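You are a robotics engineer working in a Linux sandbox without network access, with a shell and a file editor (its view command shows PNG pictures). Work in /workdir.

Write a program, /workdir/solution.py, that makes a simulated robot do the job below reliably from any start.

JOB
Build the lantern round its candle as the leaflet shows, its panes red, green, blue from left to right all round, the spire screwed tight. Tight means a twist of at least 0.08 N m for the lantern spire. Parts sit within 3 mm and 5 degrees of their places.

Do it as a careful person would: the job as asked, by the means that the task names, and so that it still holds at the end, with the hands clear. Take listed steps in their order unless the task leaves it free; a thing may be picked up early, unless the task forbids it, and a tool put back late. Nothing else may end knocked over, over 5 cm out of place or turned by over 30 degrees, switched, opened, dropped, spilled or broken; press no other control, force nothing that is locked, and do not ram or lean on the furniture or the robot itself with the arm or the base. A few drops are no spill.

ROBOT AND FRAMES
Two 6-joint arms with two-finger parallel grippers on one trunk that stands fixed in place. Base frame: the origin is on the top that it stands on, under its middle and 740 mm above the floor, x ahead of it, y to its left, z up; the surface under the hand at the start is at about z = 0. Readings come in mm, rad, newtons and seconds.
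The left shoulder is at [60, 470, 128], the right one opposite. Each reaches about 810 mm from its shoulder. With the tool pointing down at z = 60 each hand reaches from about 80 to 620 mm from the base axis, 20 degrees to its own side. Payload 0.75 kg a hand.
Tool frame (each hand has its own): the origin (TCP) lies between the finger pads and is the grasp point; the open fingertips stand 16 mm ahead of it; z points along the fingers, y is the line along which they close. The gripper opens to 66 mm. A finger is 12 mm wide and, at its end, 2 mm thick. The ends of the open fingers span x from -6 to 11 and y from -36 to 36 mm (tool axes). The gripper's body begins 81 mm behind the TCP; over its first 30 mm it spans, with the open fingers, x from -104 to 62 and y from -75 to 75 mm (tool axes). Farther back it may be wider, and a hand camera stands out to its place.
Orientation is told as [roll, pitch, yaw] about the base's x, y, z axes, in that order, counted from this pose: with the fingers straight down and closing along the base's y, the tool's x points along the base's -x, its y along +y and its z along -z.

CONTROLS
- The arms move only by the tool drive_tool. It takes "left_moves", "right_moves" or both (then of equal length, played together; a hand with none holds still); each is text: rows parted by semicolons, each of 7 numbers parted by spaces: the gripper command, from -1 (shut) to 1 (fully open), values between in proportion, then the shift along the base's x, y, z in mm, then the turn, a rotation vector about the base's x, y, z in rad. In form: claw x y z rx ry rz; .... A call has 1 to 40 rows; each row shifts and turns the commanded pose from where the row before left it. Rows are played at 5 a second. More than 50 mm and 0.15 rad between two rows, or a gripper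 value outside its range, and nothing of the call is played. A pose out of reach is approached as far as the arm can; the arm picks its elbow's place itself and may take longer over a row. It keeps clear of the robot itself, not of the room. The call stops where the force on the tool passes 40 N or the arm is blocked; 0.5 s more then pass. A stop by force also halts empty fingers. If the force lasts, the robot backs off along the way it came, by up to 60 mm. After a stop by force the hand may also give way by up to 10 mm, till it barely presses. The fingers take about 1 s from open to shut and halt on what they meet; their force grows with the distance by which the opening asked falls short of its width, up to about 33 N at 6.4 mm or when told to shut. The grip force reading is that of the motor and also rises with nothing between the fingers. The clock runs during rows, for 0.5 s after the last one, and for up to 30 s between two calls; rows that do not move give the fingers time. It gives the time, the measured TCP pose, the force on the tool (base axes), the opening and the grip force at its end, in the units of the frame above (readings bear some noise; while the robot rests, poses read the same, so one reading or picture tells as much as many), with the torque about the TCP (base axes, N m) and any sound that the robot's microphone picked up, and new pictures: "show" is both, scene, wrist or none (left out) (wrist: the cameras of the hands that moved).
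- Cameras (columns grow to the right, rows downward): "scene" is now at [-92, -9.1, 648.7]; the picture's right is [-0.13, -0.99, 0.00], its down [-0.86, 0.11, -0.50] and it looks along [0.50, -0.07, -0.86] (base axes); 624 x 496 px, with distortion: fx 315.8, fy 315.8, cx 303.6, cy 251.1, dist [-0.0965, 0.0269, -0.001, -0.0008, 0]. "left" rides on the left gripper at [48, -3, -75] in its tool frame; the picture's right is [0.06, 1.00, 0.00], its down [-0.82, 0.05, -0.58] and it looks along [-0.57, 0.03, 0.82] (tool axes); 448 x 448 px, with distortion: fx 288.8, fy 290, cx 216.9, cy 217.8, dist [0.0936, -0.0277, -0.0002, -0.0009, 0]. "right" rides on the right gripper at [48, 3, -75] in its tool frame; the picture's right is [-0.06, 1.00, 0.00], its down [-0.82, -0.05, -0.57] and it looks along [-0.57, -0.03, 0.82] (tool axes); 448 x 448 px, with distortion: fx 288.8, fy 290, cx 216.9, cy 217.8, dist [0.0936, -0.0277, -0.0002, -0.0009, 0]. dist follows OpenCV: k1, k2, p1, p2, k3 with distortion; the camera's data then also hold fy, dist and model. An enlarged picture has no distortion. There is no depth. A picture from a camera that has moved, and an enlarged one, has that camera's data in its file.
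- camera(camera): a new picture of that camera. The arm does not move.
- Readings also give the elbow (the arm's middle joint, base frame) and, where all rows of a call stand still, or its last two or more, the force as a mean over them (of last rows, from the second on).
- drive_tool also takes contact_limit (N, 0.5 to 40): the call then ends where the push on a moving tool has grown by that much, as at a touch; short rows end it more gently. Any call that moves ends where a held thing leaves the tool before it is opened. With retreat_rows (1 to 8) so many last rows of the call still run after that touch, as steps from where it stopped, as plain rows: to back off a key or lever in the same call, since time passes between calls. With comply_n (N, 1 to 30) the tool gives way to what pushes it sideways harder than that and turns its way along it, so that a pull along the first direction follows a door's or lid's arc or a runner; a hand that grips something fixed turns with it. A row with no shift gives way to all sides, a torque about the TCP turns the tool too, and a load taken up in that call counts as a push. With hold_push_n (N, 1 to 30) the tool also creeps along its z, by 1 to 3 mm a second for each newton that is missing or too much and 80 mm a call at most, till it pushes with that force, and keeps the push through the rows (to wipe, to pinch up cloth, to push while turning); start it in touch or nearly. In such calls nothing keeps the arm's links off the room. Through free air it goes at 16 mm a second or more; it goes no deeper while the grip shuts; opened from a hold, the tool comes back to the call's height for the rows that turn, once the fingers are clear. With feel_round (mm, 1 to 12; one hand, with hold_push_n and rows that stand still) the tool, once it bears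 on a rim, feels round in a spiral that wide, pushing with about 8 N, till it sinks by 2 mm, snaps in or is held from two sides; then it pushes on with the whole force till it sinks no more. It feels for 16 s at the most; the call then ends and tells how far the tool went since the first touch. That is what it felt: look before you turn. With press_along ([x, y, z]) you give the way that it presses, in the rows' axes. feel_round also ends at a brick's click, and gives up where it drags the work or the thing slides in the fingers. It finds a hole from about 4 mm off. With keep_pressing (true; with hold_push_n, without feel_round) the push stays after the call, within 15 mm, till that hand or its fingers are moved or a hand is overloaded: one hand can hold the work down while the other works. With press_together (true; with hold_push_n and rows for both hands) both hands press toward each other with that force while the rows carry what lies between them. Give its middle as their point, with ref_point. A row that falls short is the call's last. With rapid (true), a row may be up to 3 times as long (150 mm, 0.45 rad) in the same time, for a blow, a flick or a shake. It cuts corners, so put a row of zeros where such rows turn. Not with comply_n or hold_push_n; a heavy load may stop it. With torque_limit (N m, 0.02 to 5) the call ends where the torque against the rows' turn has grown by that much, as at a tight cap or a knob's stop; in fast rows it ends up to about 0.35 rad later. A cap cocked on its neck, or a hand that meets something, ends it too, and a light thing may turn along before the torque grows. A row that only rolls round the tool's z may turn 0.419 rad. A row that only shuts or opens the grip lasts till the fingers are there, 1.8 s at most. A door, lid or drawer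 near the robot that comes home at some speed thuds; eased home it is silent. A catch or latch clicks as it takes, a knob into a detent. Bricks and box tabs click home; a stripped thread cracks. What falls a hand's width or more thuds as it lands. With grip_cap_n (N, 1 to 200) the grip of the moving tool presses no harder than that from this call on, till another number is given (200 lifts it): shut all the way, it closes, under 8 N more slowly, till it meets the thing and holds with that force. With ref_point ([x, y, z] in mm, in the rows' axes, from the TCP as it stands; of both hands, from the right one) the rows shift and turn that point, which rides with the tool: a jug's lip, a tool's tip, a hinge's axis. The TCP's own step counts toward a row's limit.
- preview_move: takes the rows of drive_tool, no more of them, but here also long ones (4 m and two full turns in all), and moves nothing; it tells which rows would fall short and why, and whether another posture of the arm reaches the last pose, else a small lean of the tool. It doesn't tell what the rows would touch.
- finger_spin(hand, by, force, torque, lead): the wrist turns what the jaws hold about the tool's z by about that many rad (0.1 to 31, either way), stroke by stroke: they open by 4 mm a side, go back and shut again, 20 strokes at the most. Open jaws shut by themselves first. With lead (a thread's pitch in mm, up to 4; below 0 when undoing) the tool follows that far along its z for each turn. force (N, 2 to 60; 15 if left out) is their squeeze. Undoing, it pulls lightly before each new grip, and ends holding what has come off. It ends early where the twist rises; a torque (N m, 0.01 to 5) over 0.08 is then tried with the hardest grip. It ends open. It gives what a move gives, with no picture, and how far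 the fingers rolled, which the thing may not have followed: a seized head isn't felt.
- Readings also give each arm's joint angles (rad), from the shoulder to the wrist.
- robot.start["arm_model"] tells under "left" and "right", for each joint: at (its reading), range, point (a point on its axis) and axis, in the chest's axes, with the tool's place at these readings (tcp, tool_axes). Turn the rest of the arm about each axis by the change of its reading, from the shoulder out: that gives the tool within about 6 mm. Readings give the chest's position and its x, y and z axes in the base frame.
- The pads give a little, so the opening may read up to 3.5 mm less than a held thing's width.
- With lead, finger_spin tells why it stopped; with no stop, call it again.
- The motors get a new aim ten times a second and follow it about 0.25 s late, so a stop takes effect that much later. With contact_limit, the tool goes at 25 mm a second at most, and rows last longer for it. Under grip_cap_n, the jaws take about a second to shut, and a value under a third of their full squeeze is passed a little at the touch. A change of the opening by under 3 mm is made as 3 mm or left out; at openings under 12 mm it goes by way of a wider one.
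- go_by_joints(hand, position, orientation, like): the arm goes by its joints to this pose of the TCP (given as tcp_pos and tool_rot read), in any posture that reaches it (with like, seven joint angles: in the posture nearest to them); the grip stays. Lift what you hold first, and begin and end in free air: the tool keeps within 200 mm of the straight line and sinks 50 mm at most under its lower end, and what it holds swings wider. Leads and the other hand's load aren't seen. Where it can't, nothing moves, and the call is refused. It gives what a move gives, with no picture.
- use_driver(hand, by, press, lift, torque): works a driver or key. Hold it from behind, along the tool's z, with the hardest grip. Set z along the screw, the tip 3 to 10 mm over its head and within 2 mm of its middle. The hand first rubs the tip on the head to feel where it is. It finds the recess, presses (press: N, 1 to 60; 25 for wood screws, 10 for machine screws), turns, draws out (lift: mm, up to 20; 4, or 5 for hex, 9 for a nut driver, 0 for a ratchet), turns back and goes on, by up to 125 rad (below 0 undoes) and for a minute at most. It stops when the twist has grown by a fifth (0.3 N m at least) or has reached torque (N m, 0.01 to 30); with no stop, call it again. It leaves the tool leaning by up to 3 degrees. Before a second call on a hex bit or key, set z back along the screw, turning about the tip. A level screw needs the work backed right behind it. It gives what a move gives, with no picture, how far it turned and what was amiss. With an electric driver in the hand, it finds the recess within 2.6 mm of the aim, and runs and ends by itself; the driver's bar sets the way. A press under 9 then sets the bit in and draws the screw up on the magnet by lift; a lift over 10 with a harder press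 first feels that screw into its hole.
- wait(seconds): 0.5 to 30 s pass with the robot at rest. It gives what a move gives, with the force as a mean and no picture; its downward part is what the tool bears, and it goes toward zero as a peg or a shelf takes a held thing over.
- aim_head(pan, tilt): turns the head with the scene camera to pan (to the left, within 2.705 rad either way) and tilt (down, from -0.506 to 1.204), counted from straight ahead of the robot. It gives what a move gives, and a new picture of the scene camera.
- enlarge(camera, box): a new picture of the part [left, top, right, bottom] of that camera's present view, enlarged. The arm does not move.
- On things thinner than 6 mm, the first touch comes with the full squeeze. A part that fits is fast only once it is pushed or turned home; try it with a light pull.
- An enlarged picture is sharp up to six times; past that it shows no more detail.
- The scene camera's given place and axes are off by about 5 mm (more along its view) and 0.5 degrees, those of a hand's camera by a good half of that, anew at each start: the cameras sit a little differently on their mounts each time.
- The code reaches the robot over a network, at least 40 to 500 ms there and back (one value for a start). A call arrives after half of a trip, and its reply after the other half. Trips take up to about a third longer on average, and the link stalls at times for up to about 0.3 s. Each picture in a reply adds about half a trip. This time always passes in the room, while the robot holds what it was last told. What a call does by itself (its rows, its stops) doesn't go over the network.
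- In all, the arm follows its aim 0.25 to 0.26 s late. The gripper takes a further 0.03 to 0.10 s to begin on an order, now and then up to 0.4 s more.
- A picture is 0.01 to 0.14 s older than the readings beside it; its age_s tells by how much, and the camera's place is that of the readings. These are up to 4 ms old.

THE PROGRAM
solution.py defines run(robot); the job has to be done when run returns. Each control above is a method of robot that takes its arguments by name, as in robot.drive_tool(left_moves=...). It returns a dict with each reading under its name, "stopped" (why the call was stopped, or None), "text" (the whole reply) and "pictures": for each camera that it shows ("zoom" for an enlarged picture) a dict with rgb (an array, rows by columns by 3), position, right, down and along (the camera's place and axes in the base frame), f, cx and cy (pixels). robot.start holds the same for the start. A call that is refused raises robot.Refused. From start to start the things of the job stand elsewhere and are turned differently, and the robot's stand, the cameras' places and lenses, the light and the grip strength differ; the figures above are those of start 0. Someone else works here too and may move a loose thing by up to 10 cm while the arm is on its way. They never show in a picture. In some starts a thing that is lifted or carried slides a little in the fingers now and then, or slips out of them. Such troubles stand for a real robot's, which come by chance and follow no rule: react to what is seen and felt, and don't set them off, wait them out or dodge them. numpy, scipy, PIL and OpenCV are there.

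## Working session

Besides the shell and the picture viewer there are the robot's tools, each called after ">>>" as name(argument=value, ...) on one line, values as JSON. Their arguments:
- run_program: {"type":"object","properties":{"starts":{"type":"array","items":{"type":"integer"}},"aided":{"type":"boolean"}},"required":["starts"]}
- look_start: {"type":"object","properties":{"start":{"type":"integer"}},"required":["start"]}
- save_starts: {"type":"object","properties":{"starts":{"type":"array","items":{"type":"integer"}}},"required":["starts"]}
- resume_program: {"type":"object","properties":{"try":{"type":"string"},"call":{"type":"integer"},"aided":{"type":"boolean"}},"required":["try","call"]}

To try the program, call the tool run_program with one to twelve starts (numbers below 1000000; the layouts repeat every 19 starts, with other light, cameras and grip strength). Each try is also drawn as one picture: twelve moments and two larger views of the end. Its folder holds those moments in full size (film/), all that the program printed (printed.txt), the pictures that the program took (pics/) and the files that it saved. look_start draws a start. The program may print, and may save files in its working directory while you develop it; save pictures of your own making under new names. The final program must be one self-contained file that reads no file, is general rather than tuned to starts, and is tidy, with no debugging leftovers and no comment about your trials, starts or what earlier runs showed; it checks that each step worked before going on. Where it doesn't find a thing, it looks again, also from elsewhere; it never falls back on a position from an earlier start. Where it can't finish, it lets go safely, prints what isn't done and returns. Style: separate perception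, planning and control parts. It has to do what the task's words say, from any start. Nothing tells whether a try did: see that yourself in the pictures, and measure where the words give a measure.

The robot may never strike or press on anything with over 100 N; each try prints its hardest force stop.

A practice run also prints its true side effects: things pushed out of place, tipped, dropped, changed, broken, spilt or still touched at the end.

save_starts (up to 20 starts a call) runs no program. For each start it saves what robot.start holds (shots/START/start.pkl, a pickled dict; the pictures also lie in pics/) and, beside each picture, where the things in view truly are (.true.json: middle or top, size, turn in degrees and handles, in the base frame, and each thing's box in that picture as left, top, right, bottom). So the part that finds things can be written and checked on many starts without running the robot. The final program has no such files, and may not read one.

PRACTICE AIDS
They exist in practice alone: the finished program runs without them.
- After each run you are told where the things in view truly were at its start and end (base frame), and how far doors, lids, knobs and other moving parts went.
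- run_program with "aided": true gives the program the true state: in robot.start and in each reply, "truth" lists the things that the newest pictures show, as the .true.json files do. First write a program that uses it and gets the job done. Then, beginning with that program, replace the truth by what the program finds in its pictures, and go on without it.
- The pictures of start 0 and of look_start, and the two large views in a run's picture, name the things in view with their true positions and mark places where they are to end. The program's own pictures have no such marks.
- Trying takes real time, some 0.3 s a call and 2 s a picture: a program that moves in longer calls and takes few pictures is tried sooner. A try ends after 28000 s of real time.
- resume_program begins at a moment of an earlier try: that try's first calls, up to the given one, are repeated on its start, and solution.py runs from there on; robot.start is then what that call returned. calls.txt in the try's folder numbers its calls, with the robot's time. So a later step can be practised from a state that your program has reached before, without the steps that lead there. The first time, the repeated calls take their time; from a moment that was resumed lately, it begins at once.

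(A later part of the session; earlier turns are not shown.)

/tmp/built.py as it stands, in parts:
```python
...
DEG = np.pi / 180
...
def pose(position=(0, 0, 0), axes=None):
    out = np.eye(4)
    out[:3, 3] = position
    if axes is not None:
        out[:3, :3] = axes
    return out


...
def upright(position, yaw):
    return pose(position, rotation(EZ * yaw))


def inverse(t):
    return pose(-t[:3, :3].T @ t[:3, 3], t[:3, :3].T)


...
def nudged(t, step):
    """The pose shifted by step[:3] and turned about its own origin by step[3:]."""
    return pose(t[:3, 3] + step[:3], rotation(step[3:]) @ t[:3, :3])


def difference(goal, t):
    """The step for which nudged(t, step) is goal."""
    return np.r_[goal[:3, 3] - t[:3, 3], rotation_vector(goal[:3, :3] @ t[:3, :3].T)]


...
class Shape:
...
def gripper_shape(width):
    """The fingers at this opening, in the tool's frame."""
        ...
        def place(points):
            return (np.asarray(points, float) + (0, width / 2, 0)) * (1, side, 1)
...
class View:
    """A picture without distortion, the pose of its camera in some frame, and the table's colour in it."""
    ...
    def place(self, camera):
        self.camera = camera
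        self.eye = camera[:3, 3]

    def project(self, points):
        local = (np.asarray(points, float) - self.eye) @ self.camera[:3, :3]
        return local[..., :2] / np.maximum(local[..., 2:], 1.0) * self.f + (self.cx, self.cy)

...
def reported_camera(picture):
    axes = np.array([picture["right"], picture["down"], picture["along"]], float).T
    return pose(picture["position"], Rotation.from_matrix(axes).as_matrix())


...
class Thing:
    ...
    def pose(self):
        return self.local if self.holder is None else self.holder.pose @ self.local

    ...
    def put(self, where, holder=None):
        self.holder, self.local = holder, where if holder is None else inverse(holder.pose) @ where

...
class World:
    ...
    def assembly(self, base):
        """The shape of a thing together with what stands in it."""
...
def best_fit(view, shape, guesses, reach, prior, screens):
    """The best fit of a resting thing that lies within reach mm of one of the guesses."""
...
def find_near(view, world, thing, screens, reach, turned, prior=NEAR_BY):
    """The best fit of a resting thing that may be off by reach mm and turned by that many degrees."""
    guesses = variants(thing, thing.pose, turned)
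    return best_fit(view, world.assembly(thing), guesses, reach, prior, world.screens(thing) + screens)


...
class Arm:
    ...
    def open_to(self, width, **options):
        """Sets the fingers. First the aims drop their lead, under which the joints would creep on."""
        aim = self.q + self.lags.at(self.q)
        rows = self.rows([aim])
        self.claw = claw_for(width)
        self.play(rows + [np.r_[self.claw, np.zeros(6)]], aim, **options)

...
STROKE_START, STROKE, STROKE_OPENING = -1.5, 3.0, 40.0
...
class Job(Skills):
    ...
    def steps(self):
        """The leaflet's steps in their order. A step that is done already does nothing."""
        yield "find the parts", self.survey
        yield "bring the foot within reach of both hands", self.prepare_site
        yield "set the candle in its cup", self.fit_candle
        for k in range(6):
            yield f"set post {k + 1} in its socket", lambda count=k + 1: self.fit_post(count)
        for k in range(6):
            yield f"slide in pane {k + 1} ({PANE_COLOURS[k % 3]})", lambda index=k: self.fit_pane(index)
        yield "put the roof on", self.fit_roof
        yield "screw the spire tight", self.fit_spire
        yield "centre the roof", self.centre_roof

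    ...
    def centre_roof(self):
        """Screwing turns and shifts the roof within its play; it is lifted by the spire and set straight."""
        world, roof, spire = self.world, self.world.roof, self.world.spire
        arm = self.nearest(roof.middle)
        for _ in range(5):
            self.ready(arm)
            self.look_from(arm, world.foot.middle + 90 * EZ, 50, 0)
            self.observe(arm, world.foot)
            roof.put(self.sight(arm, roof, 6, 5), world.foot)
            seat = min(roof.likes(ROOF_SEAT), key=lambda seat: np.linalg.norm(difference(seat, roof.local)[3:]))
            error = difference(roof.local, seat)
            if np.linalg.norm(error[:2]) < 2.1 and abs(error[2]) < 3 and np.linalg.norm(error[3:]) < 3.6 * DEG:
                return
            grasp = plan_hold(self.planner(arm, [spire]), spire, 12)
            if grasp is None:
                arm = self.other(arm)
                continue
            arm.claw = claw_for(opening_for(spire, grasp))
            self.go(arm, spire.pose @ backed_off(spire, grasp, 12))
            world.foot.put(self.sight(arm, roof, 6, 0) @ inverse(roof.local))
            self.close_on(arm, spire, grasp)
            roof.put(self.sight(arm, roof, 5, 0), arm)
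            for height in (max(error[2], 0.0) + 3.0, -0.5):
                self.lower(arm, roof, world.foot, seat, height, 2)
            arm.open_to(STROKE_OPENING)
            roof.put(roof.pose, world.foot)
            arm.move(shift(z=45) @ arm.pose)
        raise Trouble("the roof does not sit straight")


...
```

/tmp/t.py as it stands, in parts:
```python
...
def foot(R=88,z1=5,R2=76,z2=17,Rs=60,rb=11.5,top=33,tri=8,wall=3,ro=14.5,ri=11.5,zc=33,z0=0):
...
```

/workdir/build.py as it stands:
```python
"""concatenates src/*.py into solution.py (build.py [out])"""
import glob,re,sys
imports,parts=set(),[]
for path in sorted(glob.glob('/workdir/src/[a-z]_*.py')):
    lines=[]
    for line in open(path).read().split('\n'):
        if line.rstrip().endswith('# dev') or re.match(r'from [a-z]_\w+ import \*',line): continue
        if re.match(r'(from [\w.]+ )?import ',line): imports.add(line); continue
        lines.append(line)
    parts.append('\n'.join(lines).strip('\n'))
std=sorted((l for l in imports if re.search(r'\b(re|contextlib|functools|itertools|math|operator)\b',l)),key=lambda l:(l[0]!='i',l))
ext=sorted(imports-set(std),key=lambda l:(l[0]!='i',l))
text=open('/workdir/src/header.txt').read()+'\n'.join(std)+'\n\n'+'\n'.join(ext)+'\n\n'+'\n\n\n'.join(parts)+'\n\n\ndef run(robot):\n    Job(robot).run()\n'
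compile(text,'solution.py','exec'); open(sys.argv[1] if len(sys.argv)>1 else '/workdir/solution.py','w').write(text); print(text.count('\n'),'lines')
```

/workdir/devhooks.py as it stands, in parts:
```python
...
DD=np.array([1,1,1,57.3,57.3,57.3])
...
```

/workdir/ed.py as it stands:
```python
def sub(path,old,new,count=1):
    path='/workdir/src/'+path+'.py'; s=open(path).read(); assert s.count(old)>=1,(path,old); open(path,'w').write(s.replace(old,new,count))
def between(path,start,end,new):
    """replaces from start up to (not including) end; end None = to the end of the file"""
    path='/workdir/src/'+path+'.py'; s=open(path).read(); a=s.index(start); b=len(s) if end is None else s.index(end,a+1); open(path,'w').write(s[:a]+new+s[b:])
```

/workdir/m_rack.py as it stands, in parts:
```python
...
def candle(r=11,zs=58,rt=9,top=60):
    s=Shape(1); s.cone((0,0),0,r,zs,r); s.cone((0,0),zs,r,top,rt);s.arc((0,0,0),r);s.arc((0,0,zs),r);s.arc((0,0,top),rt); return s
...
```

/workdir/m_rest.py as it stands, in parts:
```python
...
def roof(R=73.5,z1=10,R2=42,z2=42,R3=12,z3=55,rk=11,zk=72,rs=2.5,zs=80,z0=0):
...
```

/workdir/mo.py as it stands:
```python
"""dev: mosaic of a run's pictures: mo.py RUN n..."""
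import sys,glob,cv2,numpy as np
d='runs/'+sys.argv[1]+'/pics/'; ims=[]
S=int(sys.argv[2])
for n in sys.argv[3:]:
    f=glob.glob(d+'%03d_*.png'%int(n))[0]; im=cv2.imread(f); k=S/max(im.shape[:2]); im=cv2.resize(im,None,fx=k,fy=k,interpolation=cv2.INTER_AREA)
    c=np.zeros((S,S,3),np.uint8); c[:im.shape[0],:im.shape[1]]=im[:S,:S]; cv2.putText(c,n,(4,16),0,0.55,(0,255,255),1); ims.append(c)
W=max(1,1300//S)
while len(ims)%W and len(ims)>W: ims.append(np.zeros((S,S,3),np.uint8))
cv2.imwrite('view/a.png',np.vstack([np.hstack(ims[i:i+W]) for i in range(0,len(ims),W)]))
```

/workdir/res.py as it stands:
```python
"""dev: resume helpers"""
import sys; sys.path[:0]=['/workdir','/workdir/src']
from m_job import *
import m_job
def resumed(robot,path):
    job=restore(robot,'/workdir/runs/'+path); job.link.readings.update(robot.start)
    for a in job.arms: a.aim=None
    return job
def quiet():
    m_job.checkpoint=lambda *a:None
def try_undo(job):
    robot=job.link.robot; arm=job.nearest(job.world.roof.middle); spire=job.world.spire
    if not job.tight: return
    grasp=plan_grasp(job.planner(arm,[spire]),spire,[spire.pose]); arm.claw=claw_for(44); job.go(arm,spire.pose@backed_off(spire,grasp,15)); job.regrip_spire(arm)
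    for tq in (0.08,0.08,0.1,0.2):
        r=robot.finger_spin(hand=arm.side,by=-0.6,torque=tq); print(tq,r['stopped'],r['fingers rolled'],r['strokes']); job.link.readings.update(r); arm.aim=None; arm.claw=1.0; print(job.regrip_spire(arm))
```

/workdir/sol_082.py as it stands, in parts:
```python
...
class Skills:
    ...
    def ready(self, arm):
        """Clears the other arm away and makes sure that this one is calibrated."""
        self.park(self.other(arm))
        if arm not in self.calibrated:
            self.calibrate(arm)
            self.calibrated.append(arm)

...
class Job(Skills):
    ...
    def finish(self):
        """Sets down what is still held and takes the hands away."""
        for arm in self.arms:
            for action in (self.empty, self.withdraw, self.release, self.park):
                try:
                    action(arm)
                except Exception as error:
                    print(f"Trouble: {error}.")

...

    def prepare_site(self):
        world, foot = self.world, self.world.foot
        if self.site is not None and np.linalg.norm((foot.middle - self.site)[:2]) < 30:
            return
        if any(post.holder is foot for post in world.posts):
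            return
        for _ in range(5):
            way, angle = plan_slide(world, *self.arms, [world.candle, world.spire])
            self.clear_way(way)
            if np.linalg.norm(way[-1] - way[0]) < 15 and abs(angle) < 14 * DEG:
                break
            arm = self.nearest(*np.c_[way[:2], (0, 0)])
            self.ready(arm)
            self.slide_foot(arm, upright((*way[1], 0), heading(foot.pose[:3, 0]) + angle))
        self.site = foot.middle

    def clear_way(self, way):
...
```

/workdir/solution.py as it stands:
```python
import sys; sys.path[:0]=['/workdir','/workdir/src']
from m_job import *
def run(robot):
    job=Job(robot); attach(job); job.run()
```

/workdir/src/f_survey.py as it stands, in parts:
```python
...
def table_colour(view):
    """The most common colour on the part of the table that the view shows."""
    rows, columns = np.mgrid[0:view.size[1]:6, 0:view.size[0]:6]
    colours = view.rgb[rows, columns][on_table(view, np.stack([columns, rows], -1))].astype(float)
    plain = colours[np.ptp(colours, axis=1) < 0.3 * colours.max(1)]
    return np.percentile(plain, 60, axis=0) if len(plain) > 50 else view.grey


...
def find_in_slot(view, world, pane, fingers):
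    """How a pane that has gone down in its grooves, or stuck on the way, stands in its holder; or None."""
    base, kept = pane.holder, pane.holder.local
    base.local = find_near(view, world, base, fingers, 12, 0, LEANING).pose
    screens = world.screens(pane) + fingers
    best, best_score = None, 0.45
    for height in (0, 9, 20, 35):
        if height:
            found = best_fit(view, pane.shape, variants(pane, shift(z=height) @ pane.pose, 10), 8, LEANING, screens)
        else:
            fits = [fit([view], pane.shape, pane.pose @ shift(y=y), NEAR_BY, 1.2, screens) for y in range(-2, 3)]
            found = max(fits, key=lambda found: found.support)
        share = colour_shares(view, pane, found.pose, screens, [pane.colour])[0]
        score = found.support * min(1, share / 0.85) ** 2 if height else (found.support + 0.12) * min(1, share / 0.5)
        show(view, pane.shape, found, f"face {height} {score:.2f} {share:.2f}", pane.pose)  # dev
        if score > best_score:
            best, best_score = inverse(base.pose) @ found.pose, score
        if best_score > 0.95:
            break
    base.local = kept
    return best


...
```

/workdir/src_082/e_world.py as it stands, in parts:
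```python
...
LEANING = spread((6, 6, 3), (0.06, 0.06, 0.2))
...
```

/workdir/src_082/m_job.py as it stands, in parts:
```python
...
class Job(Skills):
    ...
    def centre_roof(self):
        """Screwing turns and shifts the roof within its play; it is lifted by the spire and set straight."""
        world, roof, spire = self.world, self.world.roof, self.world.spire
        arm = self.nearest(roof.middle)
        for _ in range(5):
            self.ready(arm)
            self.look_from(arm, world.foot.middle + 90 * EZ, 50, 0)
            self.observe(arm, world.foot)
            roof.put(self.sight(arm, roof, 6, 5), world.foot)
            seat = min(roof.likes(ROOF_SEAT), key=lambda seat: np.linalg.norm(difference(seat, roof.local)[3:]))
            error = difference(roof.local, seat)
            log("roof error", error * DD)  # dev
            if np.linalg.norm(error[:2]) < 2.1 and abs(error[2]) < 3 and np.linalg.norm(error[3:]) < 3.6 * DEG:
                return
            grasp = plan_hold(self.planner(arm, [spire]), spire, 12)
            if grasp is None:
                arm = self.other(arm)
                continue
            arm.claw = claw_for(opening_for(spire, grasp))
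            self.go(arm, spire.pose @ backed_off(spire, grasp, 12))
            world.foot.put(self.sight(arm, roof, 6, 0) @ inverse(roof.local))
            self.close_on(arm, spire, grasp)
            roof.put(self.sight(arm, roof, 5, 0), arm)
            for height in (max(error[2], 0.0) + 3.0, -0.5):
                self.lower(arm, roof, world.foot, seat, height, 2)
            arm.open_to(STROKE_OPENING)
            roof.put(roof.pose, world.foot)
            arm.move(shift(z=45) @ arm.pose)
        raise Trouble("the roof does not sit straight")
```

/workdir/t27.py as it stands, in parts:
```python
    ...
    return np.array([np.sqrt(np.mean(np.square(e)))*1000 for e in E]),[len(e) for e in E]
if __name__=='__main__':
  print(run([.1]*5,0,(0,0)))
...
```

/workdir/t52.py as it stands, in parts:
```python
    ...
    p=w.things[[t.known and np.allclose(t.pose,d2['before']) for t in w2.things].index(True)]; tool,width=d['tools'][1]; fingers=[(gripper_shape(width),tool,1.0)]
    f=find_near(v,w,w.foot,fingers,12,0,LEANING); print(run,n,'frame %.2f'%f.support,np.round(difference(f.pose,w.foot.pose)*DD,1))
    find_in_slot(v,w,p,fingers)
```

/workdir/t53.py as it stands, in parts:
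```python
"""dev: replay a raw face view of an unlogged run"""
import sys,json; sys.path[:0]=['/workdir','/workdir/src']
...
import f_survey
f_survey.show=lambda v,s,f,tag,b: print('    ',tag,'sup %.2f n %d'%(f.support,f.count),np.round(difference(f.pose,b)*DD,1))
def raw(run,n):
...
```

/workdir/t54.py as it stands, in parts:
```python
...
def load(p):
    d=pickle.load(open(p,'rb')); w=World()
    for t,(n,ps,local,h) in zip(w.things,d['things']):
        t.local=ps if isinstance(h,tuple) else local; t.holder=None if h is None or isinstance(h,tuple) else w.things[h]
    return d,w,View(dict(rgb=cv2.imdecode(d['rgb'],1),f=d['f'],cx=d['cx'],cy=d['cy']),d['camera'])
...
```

```bash
cd /workdir && python - <<'EOF'
from ed import *
sub('m_job','''    def prepare_site(self):
        world, foot''','''    def prepare_site(self):
        """Slides the foot to where both hands reach, and calibrates them while it is bare and easy to make out."""
        world, foot''')
sub('m_job','''        self.site = foot.middle
''','''        for arm in self.arms:
            if arm not in self.calibrated:
                self.ready(arm)
        self.site = foot.middle
''')
EOF
python lint.py && python build.py && cp solution.py sol_089.py && diff sol_082.py sol_089.py
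```

```text
2606 lines
unused: []
unknown attributes: set()
long lines: []
2606 lines
1072,1073c1072,1077
<     for height, turned, reach, prior in [(0, 0, 2.5, NEAR_BY), *((height, 10, 8, LEANING) for height in (9, 20, 35))]:
<         found = best_fit(view, pane.shape, variants(pane, shift(z=height) @ pane.pose, turned), reach, prior, screens)
---
>     for height in (0, 9, 20, 35):
>         if height:
>             found = best_fit(view, pane.shape, variants(pane, shift(z=height) @ pane.pose, 10), 8, LEANING, screens)
>         else:
>             fits = [fit([view], pane.shape, pane.pose @ shift(y=y), NEAR_BY, 1.2, screens) for y in range(-2, 3)]
>             found = max(fits, key=lambda found: found.support)
2466a2471
>         """Slides the foot to where both hands reach, and calibrates them while it is bare and easy to make out."""
2479a2485,2487
>         for arm in self.arms:
>             if arm not in self.calibrated:
>                 self.ready(arm)
```

>>> run_program(starts=[1038])

```text
start 1038: the program ran to its end; ended at 835 s after 478 calls; force stops 0; side effects: none; picture: runs/089_start1038/film.png
truly, at the start (base frame, mm): lantern foot middle [165.0, 101.0, 17.0], turned -20.0 degrees; candle stub middle [333.0, 156.0, 30.0], turned -86.0 degrees; lantern post middle [388.0, 477.0, 66.0], turned -31.0 degrees; lantern post middle [357.0, 425.0, 66.0], turned -31.0 degrees; lantern post middle [326.0, 374.0, 66.0], turned -31.0 degrees; lantern post middle [439.0, 446.0, 66.0], turned -31.0 degrees; lantern post middle [409.0, 395.0, 66.0], turned -31.0 degrees; lantern post middle [378.0, 343.0, 66.0], turned -31.0 degrees; red pane middle [234.0, -148.0, 57.0], turned -103.0 degrees; green pane middle [284.0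, -243.0, 57.0], turned -103.0 degrees; blue pane middle [252.0, -68.0, 57.0], turned -103.0 degrees; red pane middle [320.0, -83.0, 57.0], turned -103.0 degrees; green pane middle [216.0, -228.0, 57.0], turned -103.0 degrees; blue pane middle [302.0, -163.0, 57.0], turned -103.0 degrees; lantern roof middle [489.0, -120.0, 40.0], turned -96.0 degrees; lantern spire middle [23.0, 184.0, 14.0], turned 90.0 degrees
truly, at the end (base frame, mm): lantern foot middle [172.0, 58.0, 17.0], turned -12.0 degrees; lantern post middle [128.0, 98.0, 73.0], turned -102.0 degrees; lantern post middle [116.0, 39.0, 73.0], turned -163.0 degrees; lantern post middle [160.0, -1.0, 73.0], turned -103.0 degrees; lantern post middle [185.0, 116.0, 73.0], turned -162.0 degrees; lantern post middle [229.0, 76.0, 73.0], turned 138.0 degrees; lantern post middle [217.0, 18.0, 73.0], turned -43.0 degrees; red pane middle [207.0, 96.0, 80.0], turned 138.0 degrees; green pane middle [157.0, 107.0, 80.0], turned 18.0 degrees; red pane middle [137.0, 19.0, 80.0], turned -43.0 degrees; blue pane middle [122.0, 69.0, 80.0], turned -102.0 degrees; lantern roof middle [173.0, 58.0, 160.0], turned -74.0 degrees; lantern spire middle [173.0, 58.0, 212.0], turned 160.0 degrees; post block middle [383.0, 410.0, 13.0], turned -121.0 degrees; leaflet middle [612.0, 325.0, 133.0], turned -90.0 degrees; pane block middle [267.0, -155.0, 14.0], turned -103.0 degrees
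Trouble: the roof is not where it was.
The lantern is built.
```

```bash
cd /workdir && ls runs/089_start1038/pics | grep scene.png | tr '\n' ' '; echo; ls runs/089_start1038/pics | grep png | cut -c1-3 | awk '$1>360 && $1<450' | tr '\n' ' '; echo; ls runs/087_start1035/pics | grep png | cut -c1-3 | awk '$1>400 && $1<500' | tr '\n' ' '; grep -h "seated roof" runs/08[018]_*/log.txt | cut -c1-100; grep -h -B1 "seated roof" runs/08[018]_*/log.txt | grep -o "sup [0-9.]*" | tr '\n' ' '
```

```text
000_scene.png 006_scene.png 008_scene.png 012_scene.png 014_scene.png 017_scene.png 019_scene.png 022_scene.png 378_scene.png 
362 368 371 372 378 379 382 388 394 399 404 407 413 418 421 427 431 434 441 442 445 449 
403 410 414 418 424 430 434 437 444 445 449 453 458 459 464 465 470 471 477 478 484 485 490 491 497 498  661.9 c344   seated roof [-0.26  0.63 -1.3  -0.15  0.29  0.04]
 712.3 c336   seated roof [ 0.43 -0.56 -0.84 -0.5  -0.13 -0.22]
 755.1 c346   seated roof [-0.01  0.23 -0.24  0.02 -0.11  0.01]
 620.9 c340   seated roof [ 0.5   0.31 -0.82  0.02 -0.17 -0.25]
 812.9 c368   seated roof [-0.5  -0.08 -1.09 -0.38  0.16  0.14]
 642.4 c340   seated roof [ 0.76  0.54  0.17  0.08 -0.25  0.02]
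 688.0 c343   seated roof [-0.88  0.02 -0.73 -0.15  0.07  0.18]
 718.5 c367   seated roof [ 0.11 -0.36  0.1   0.09  0.2   0.13]
 617.5 c356   seated roof [ 0.32 -0.28 -0.07 -0.27 -0.14  0.12]
 659.5 c365   seated roof [ 0.62 -0.48  0.29 -0.1  -0.16 -0.33]
 676.3 c364   seated roof [-0.31  0.23 -0.32  0.33  0.05 -0.15]
 637.6 c336   seated roof [-0.38  0.73 -0.83  0.01  0.15  0.07]
 785.2 c374   seated roof [-0.67  1.02  0.31  0.38  0.18 -0.  ]
sup 0.85 sup 0.90 sup 0.84 sup 0.89 sup 0.93 sup 0.88 sup 0.92 sup 0.90 sup 0.89 sup 0.89 sup 0.89 sup 0.88 sup 0.89 
```

```bash
cd /workdir && python mo.py 089_start1038 215 362 368 371 372 378 379 && cp view/a.png view/b.png && python mo.py 087_start1035 215 $(ls runs/087_start1035/pics | grep png | cut -c1-3 | awk '$1>362 && $1<425' | tail -12) && python -c "
import cv2,numpy as np
a,b=cv2.imread('view/b.png'),cv2.imread('view/a.png'); cv2.imwrite('view/a.png',np.vstack([a,b]))"
```

```text
(no output)
```

View /workdir/view/a.png

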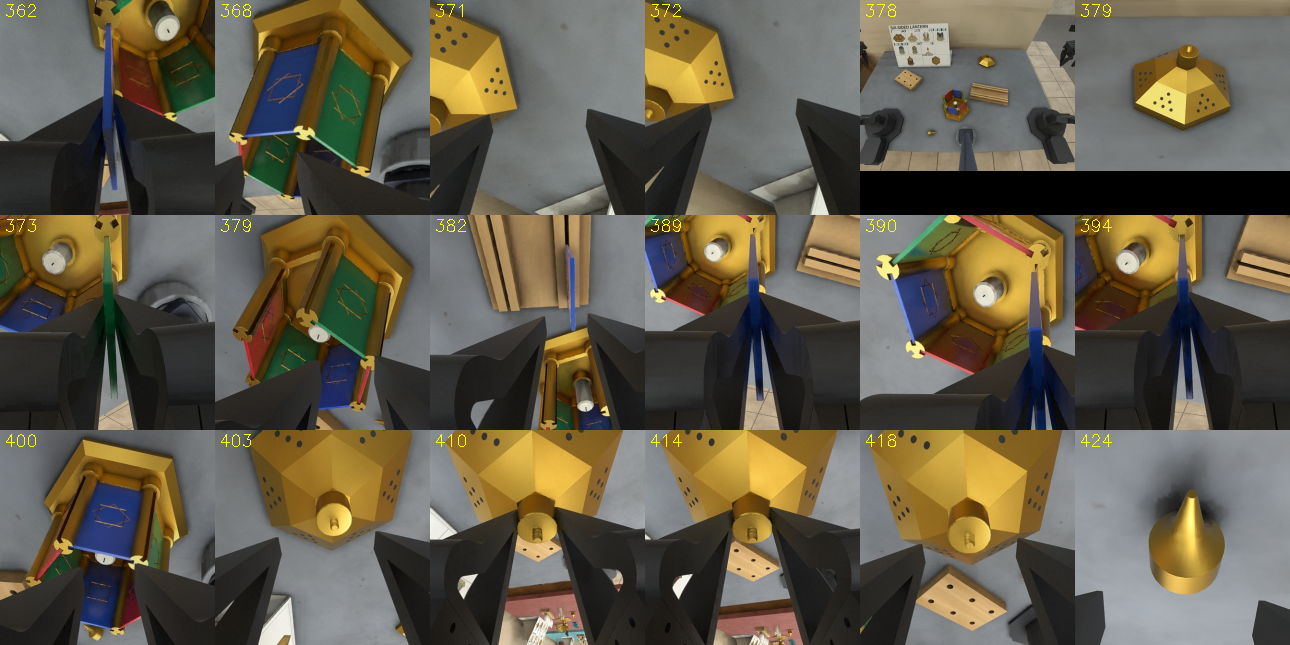

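```bash
cd /workdir && ls runs/087_start1035/pics | grep png | cut -c1-3 | awk '$1>497' | tr '\n' ' '; python mo.py 087_start1035 215 $(ls runs/087_start1035/pics | grep png | cut -c1-3 | tail -12)
```

```text
498 505 506 511 512 518 519 525 526 530 531 534 538 545 546 547 552 553 556 557 
```

View /workdir/view/a.png

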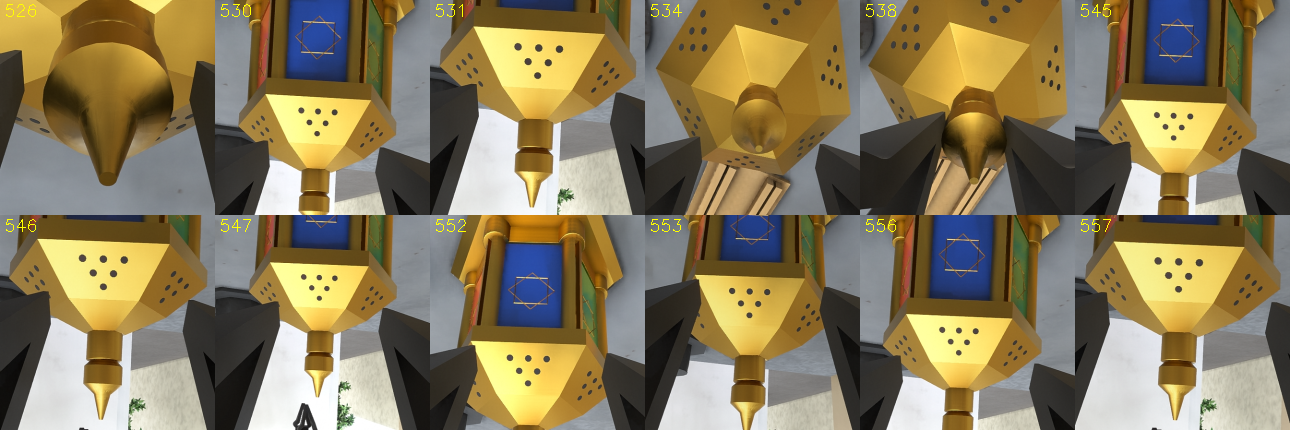

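```bash
cd /workdir && python - <<'EOF'
from ed import *
sub('m_job','''            arm.open_to(STROKE_OPENING)
            roof.put(roof.pose, world.foot)
''','''            arm.open_to(STROKE_OPENING)
            log("  believed", difference(roof.pose, world.foot.pose @ seat) * DD)  # dev
            roof.put(world.foot.pose @ seat, world.foot)
''')
EOF
python lint.py
grep "CHECKPOINT 16" runs/088_*/log.txt
cat > stub_centre.py <<'EOF'
import sys,inspect,textwrap; sys.path[:0]=['/workdir','/workdir/src']
from res import *
def run(robot):
    job=resumed(robot,'088_start1029/ck/16.pkl'); quiet()
    src=textwrap.dedent(inspect.getsource(Job.centre_roof)).replace('if np.linalg.norm(error[:2]) < 2.1','if _ > 2 and np.linalg.norm(error[:2]) < 2.1')
    G=dict(vars(m_job)); exec(src,G); Job.centre_roof=G['centre_roof']; job.run()
EOF
cp stub_centre.py solution.py
```

```text
2606 lines
unused: []
unknown attributes: set()
long lines: []
runs/088_start1029/log.txt: 807.1 c445 CHECKPOINT 16 call 445
runs/088_start1037/log.txt: 943.4 c471 CHECKPOINT 16 call 471
```

>>> resume_program(try="088_start1029", call=445)

```text
start 1029: the program ran to its end; ended at 874 s after 48 calls; force stops 0; side effects: none; picture: runs/090_start1029/film.png
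truly, at the start (base frame, mm): lantern foot middle [221.0, 96.0, 17.0], turned -167.0 degrees; candle stub middle [207.0, 435.0, 30.0], turned -115.0 degrees; lantern post middle [305.0, 379.0, 66.0], turned 19.0 degrees; lantern post middle [325.0, 323.0, 66.0], turned 19.0 degrees; lantern post middle [344.0, 266.0, 66.0], turned 19.0 degrees; lantern post middle [362.0, 399.0, 66.0], turned 19.0 degrees; lantern post middle [381.0, 342.0, 66.0], turned 19.0 degrees; lantern post middle [401.0, 285.0, 66.0], turned 19.0 degrees; red pane middle [180.0, -262.0, 57.0], turned -92.0 degrees; green pane middle [247.0, -346.0, 57.0], turned -92.0 degrees; blue pane middle [183.0, -180.0, 57.0], turned -92.0 degrees; red pane middle [253.0, -182.0, 57.0], turned -92.0 degrees; green pane middle [177.0, -344.0, 57.0], turned -92.0 degrees; blue pane middle [250.0, -264.0, 57.0], turned -92.0 degrees; lantern roof middle [397.0, -127.0, 40.0], turned 174.0 degrees; lantern spire middle [49.0, 143.0, 14.0], turned -161.0 degrees
truly, at the end (base frame, mm): lantern foot middle [165.0, -15.0, 17.0], turned -177.0 degrees; lantern post middle [111.0, 12.0, 73.0], turned -86.0 degrees; lantern post middle [219.0, -42.0, 73.0], turned -147.0 degrees; lantern post middle [169.0, -75.0, 73.0], turned -87.0 degrees; lantern post middle [161.0, 45.0, 73.0], turned -27.0 degrees; lantern post middle [215.0, 17.0, 73.0], turned 34.0 degrees; lantern post middle [115.0, -48.0, 73.0], turned -146.0 degrees; blue pane middle [194.0, -59.0, 80.0], turned -147.0 degrees; red pane middle [114.0, -18.0, 80.0], turned -86.0 degrees; green pane middle [142.0, -62.0, 80.0], turned -27.0 degrees; lantern roof middle [166.0, -14.0, 160.0], turned -176.0 degrees; lantern spire middle [166.0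, -14.0, 212.0], turned 155.0 degrees; post block middle [353.0, 332.0, 13.0], turned -71.0 degrees; pane block middle [217.0, -263.0, 14.0], turned -92.0 degrees; leaflet middle [555.0, 242.0, 133.0], turned -88.0 degrees
The lantern is built.
```

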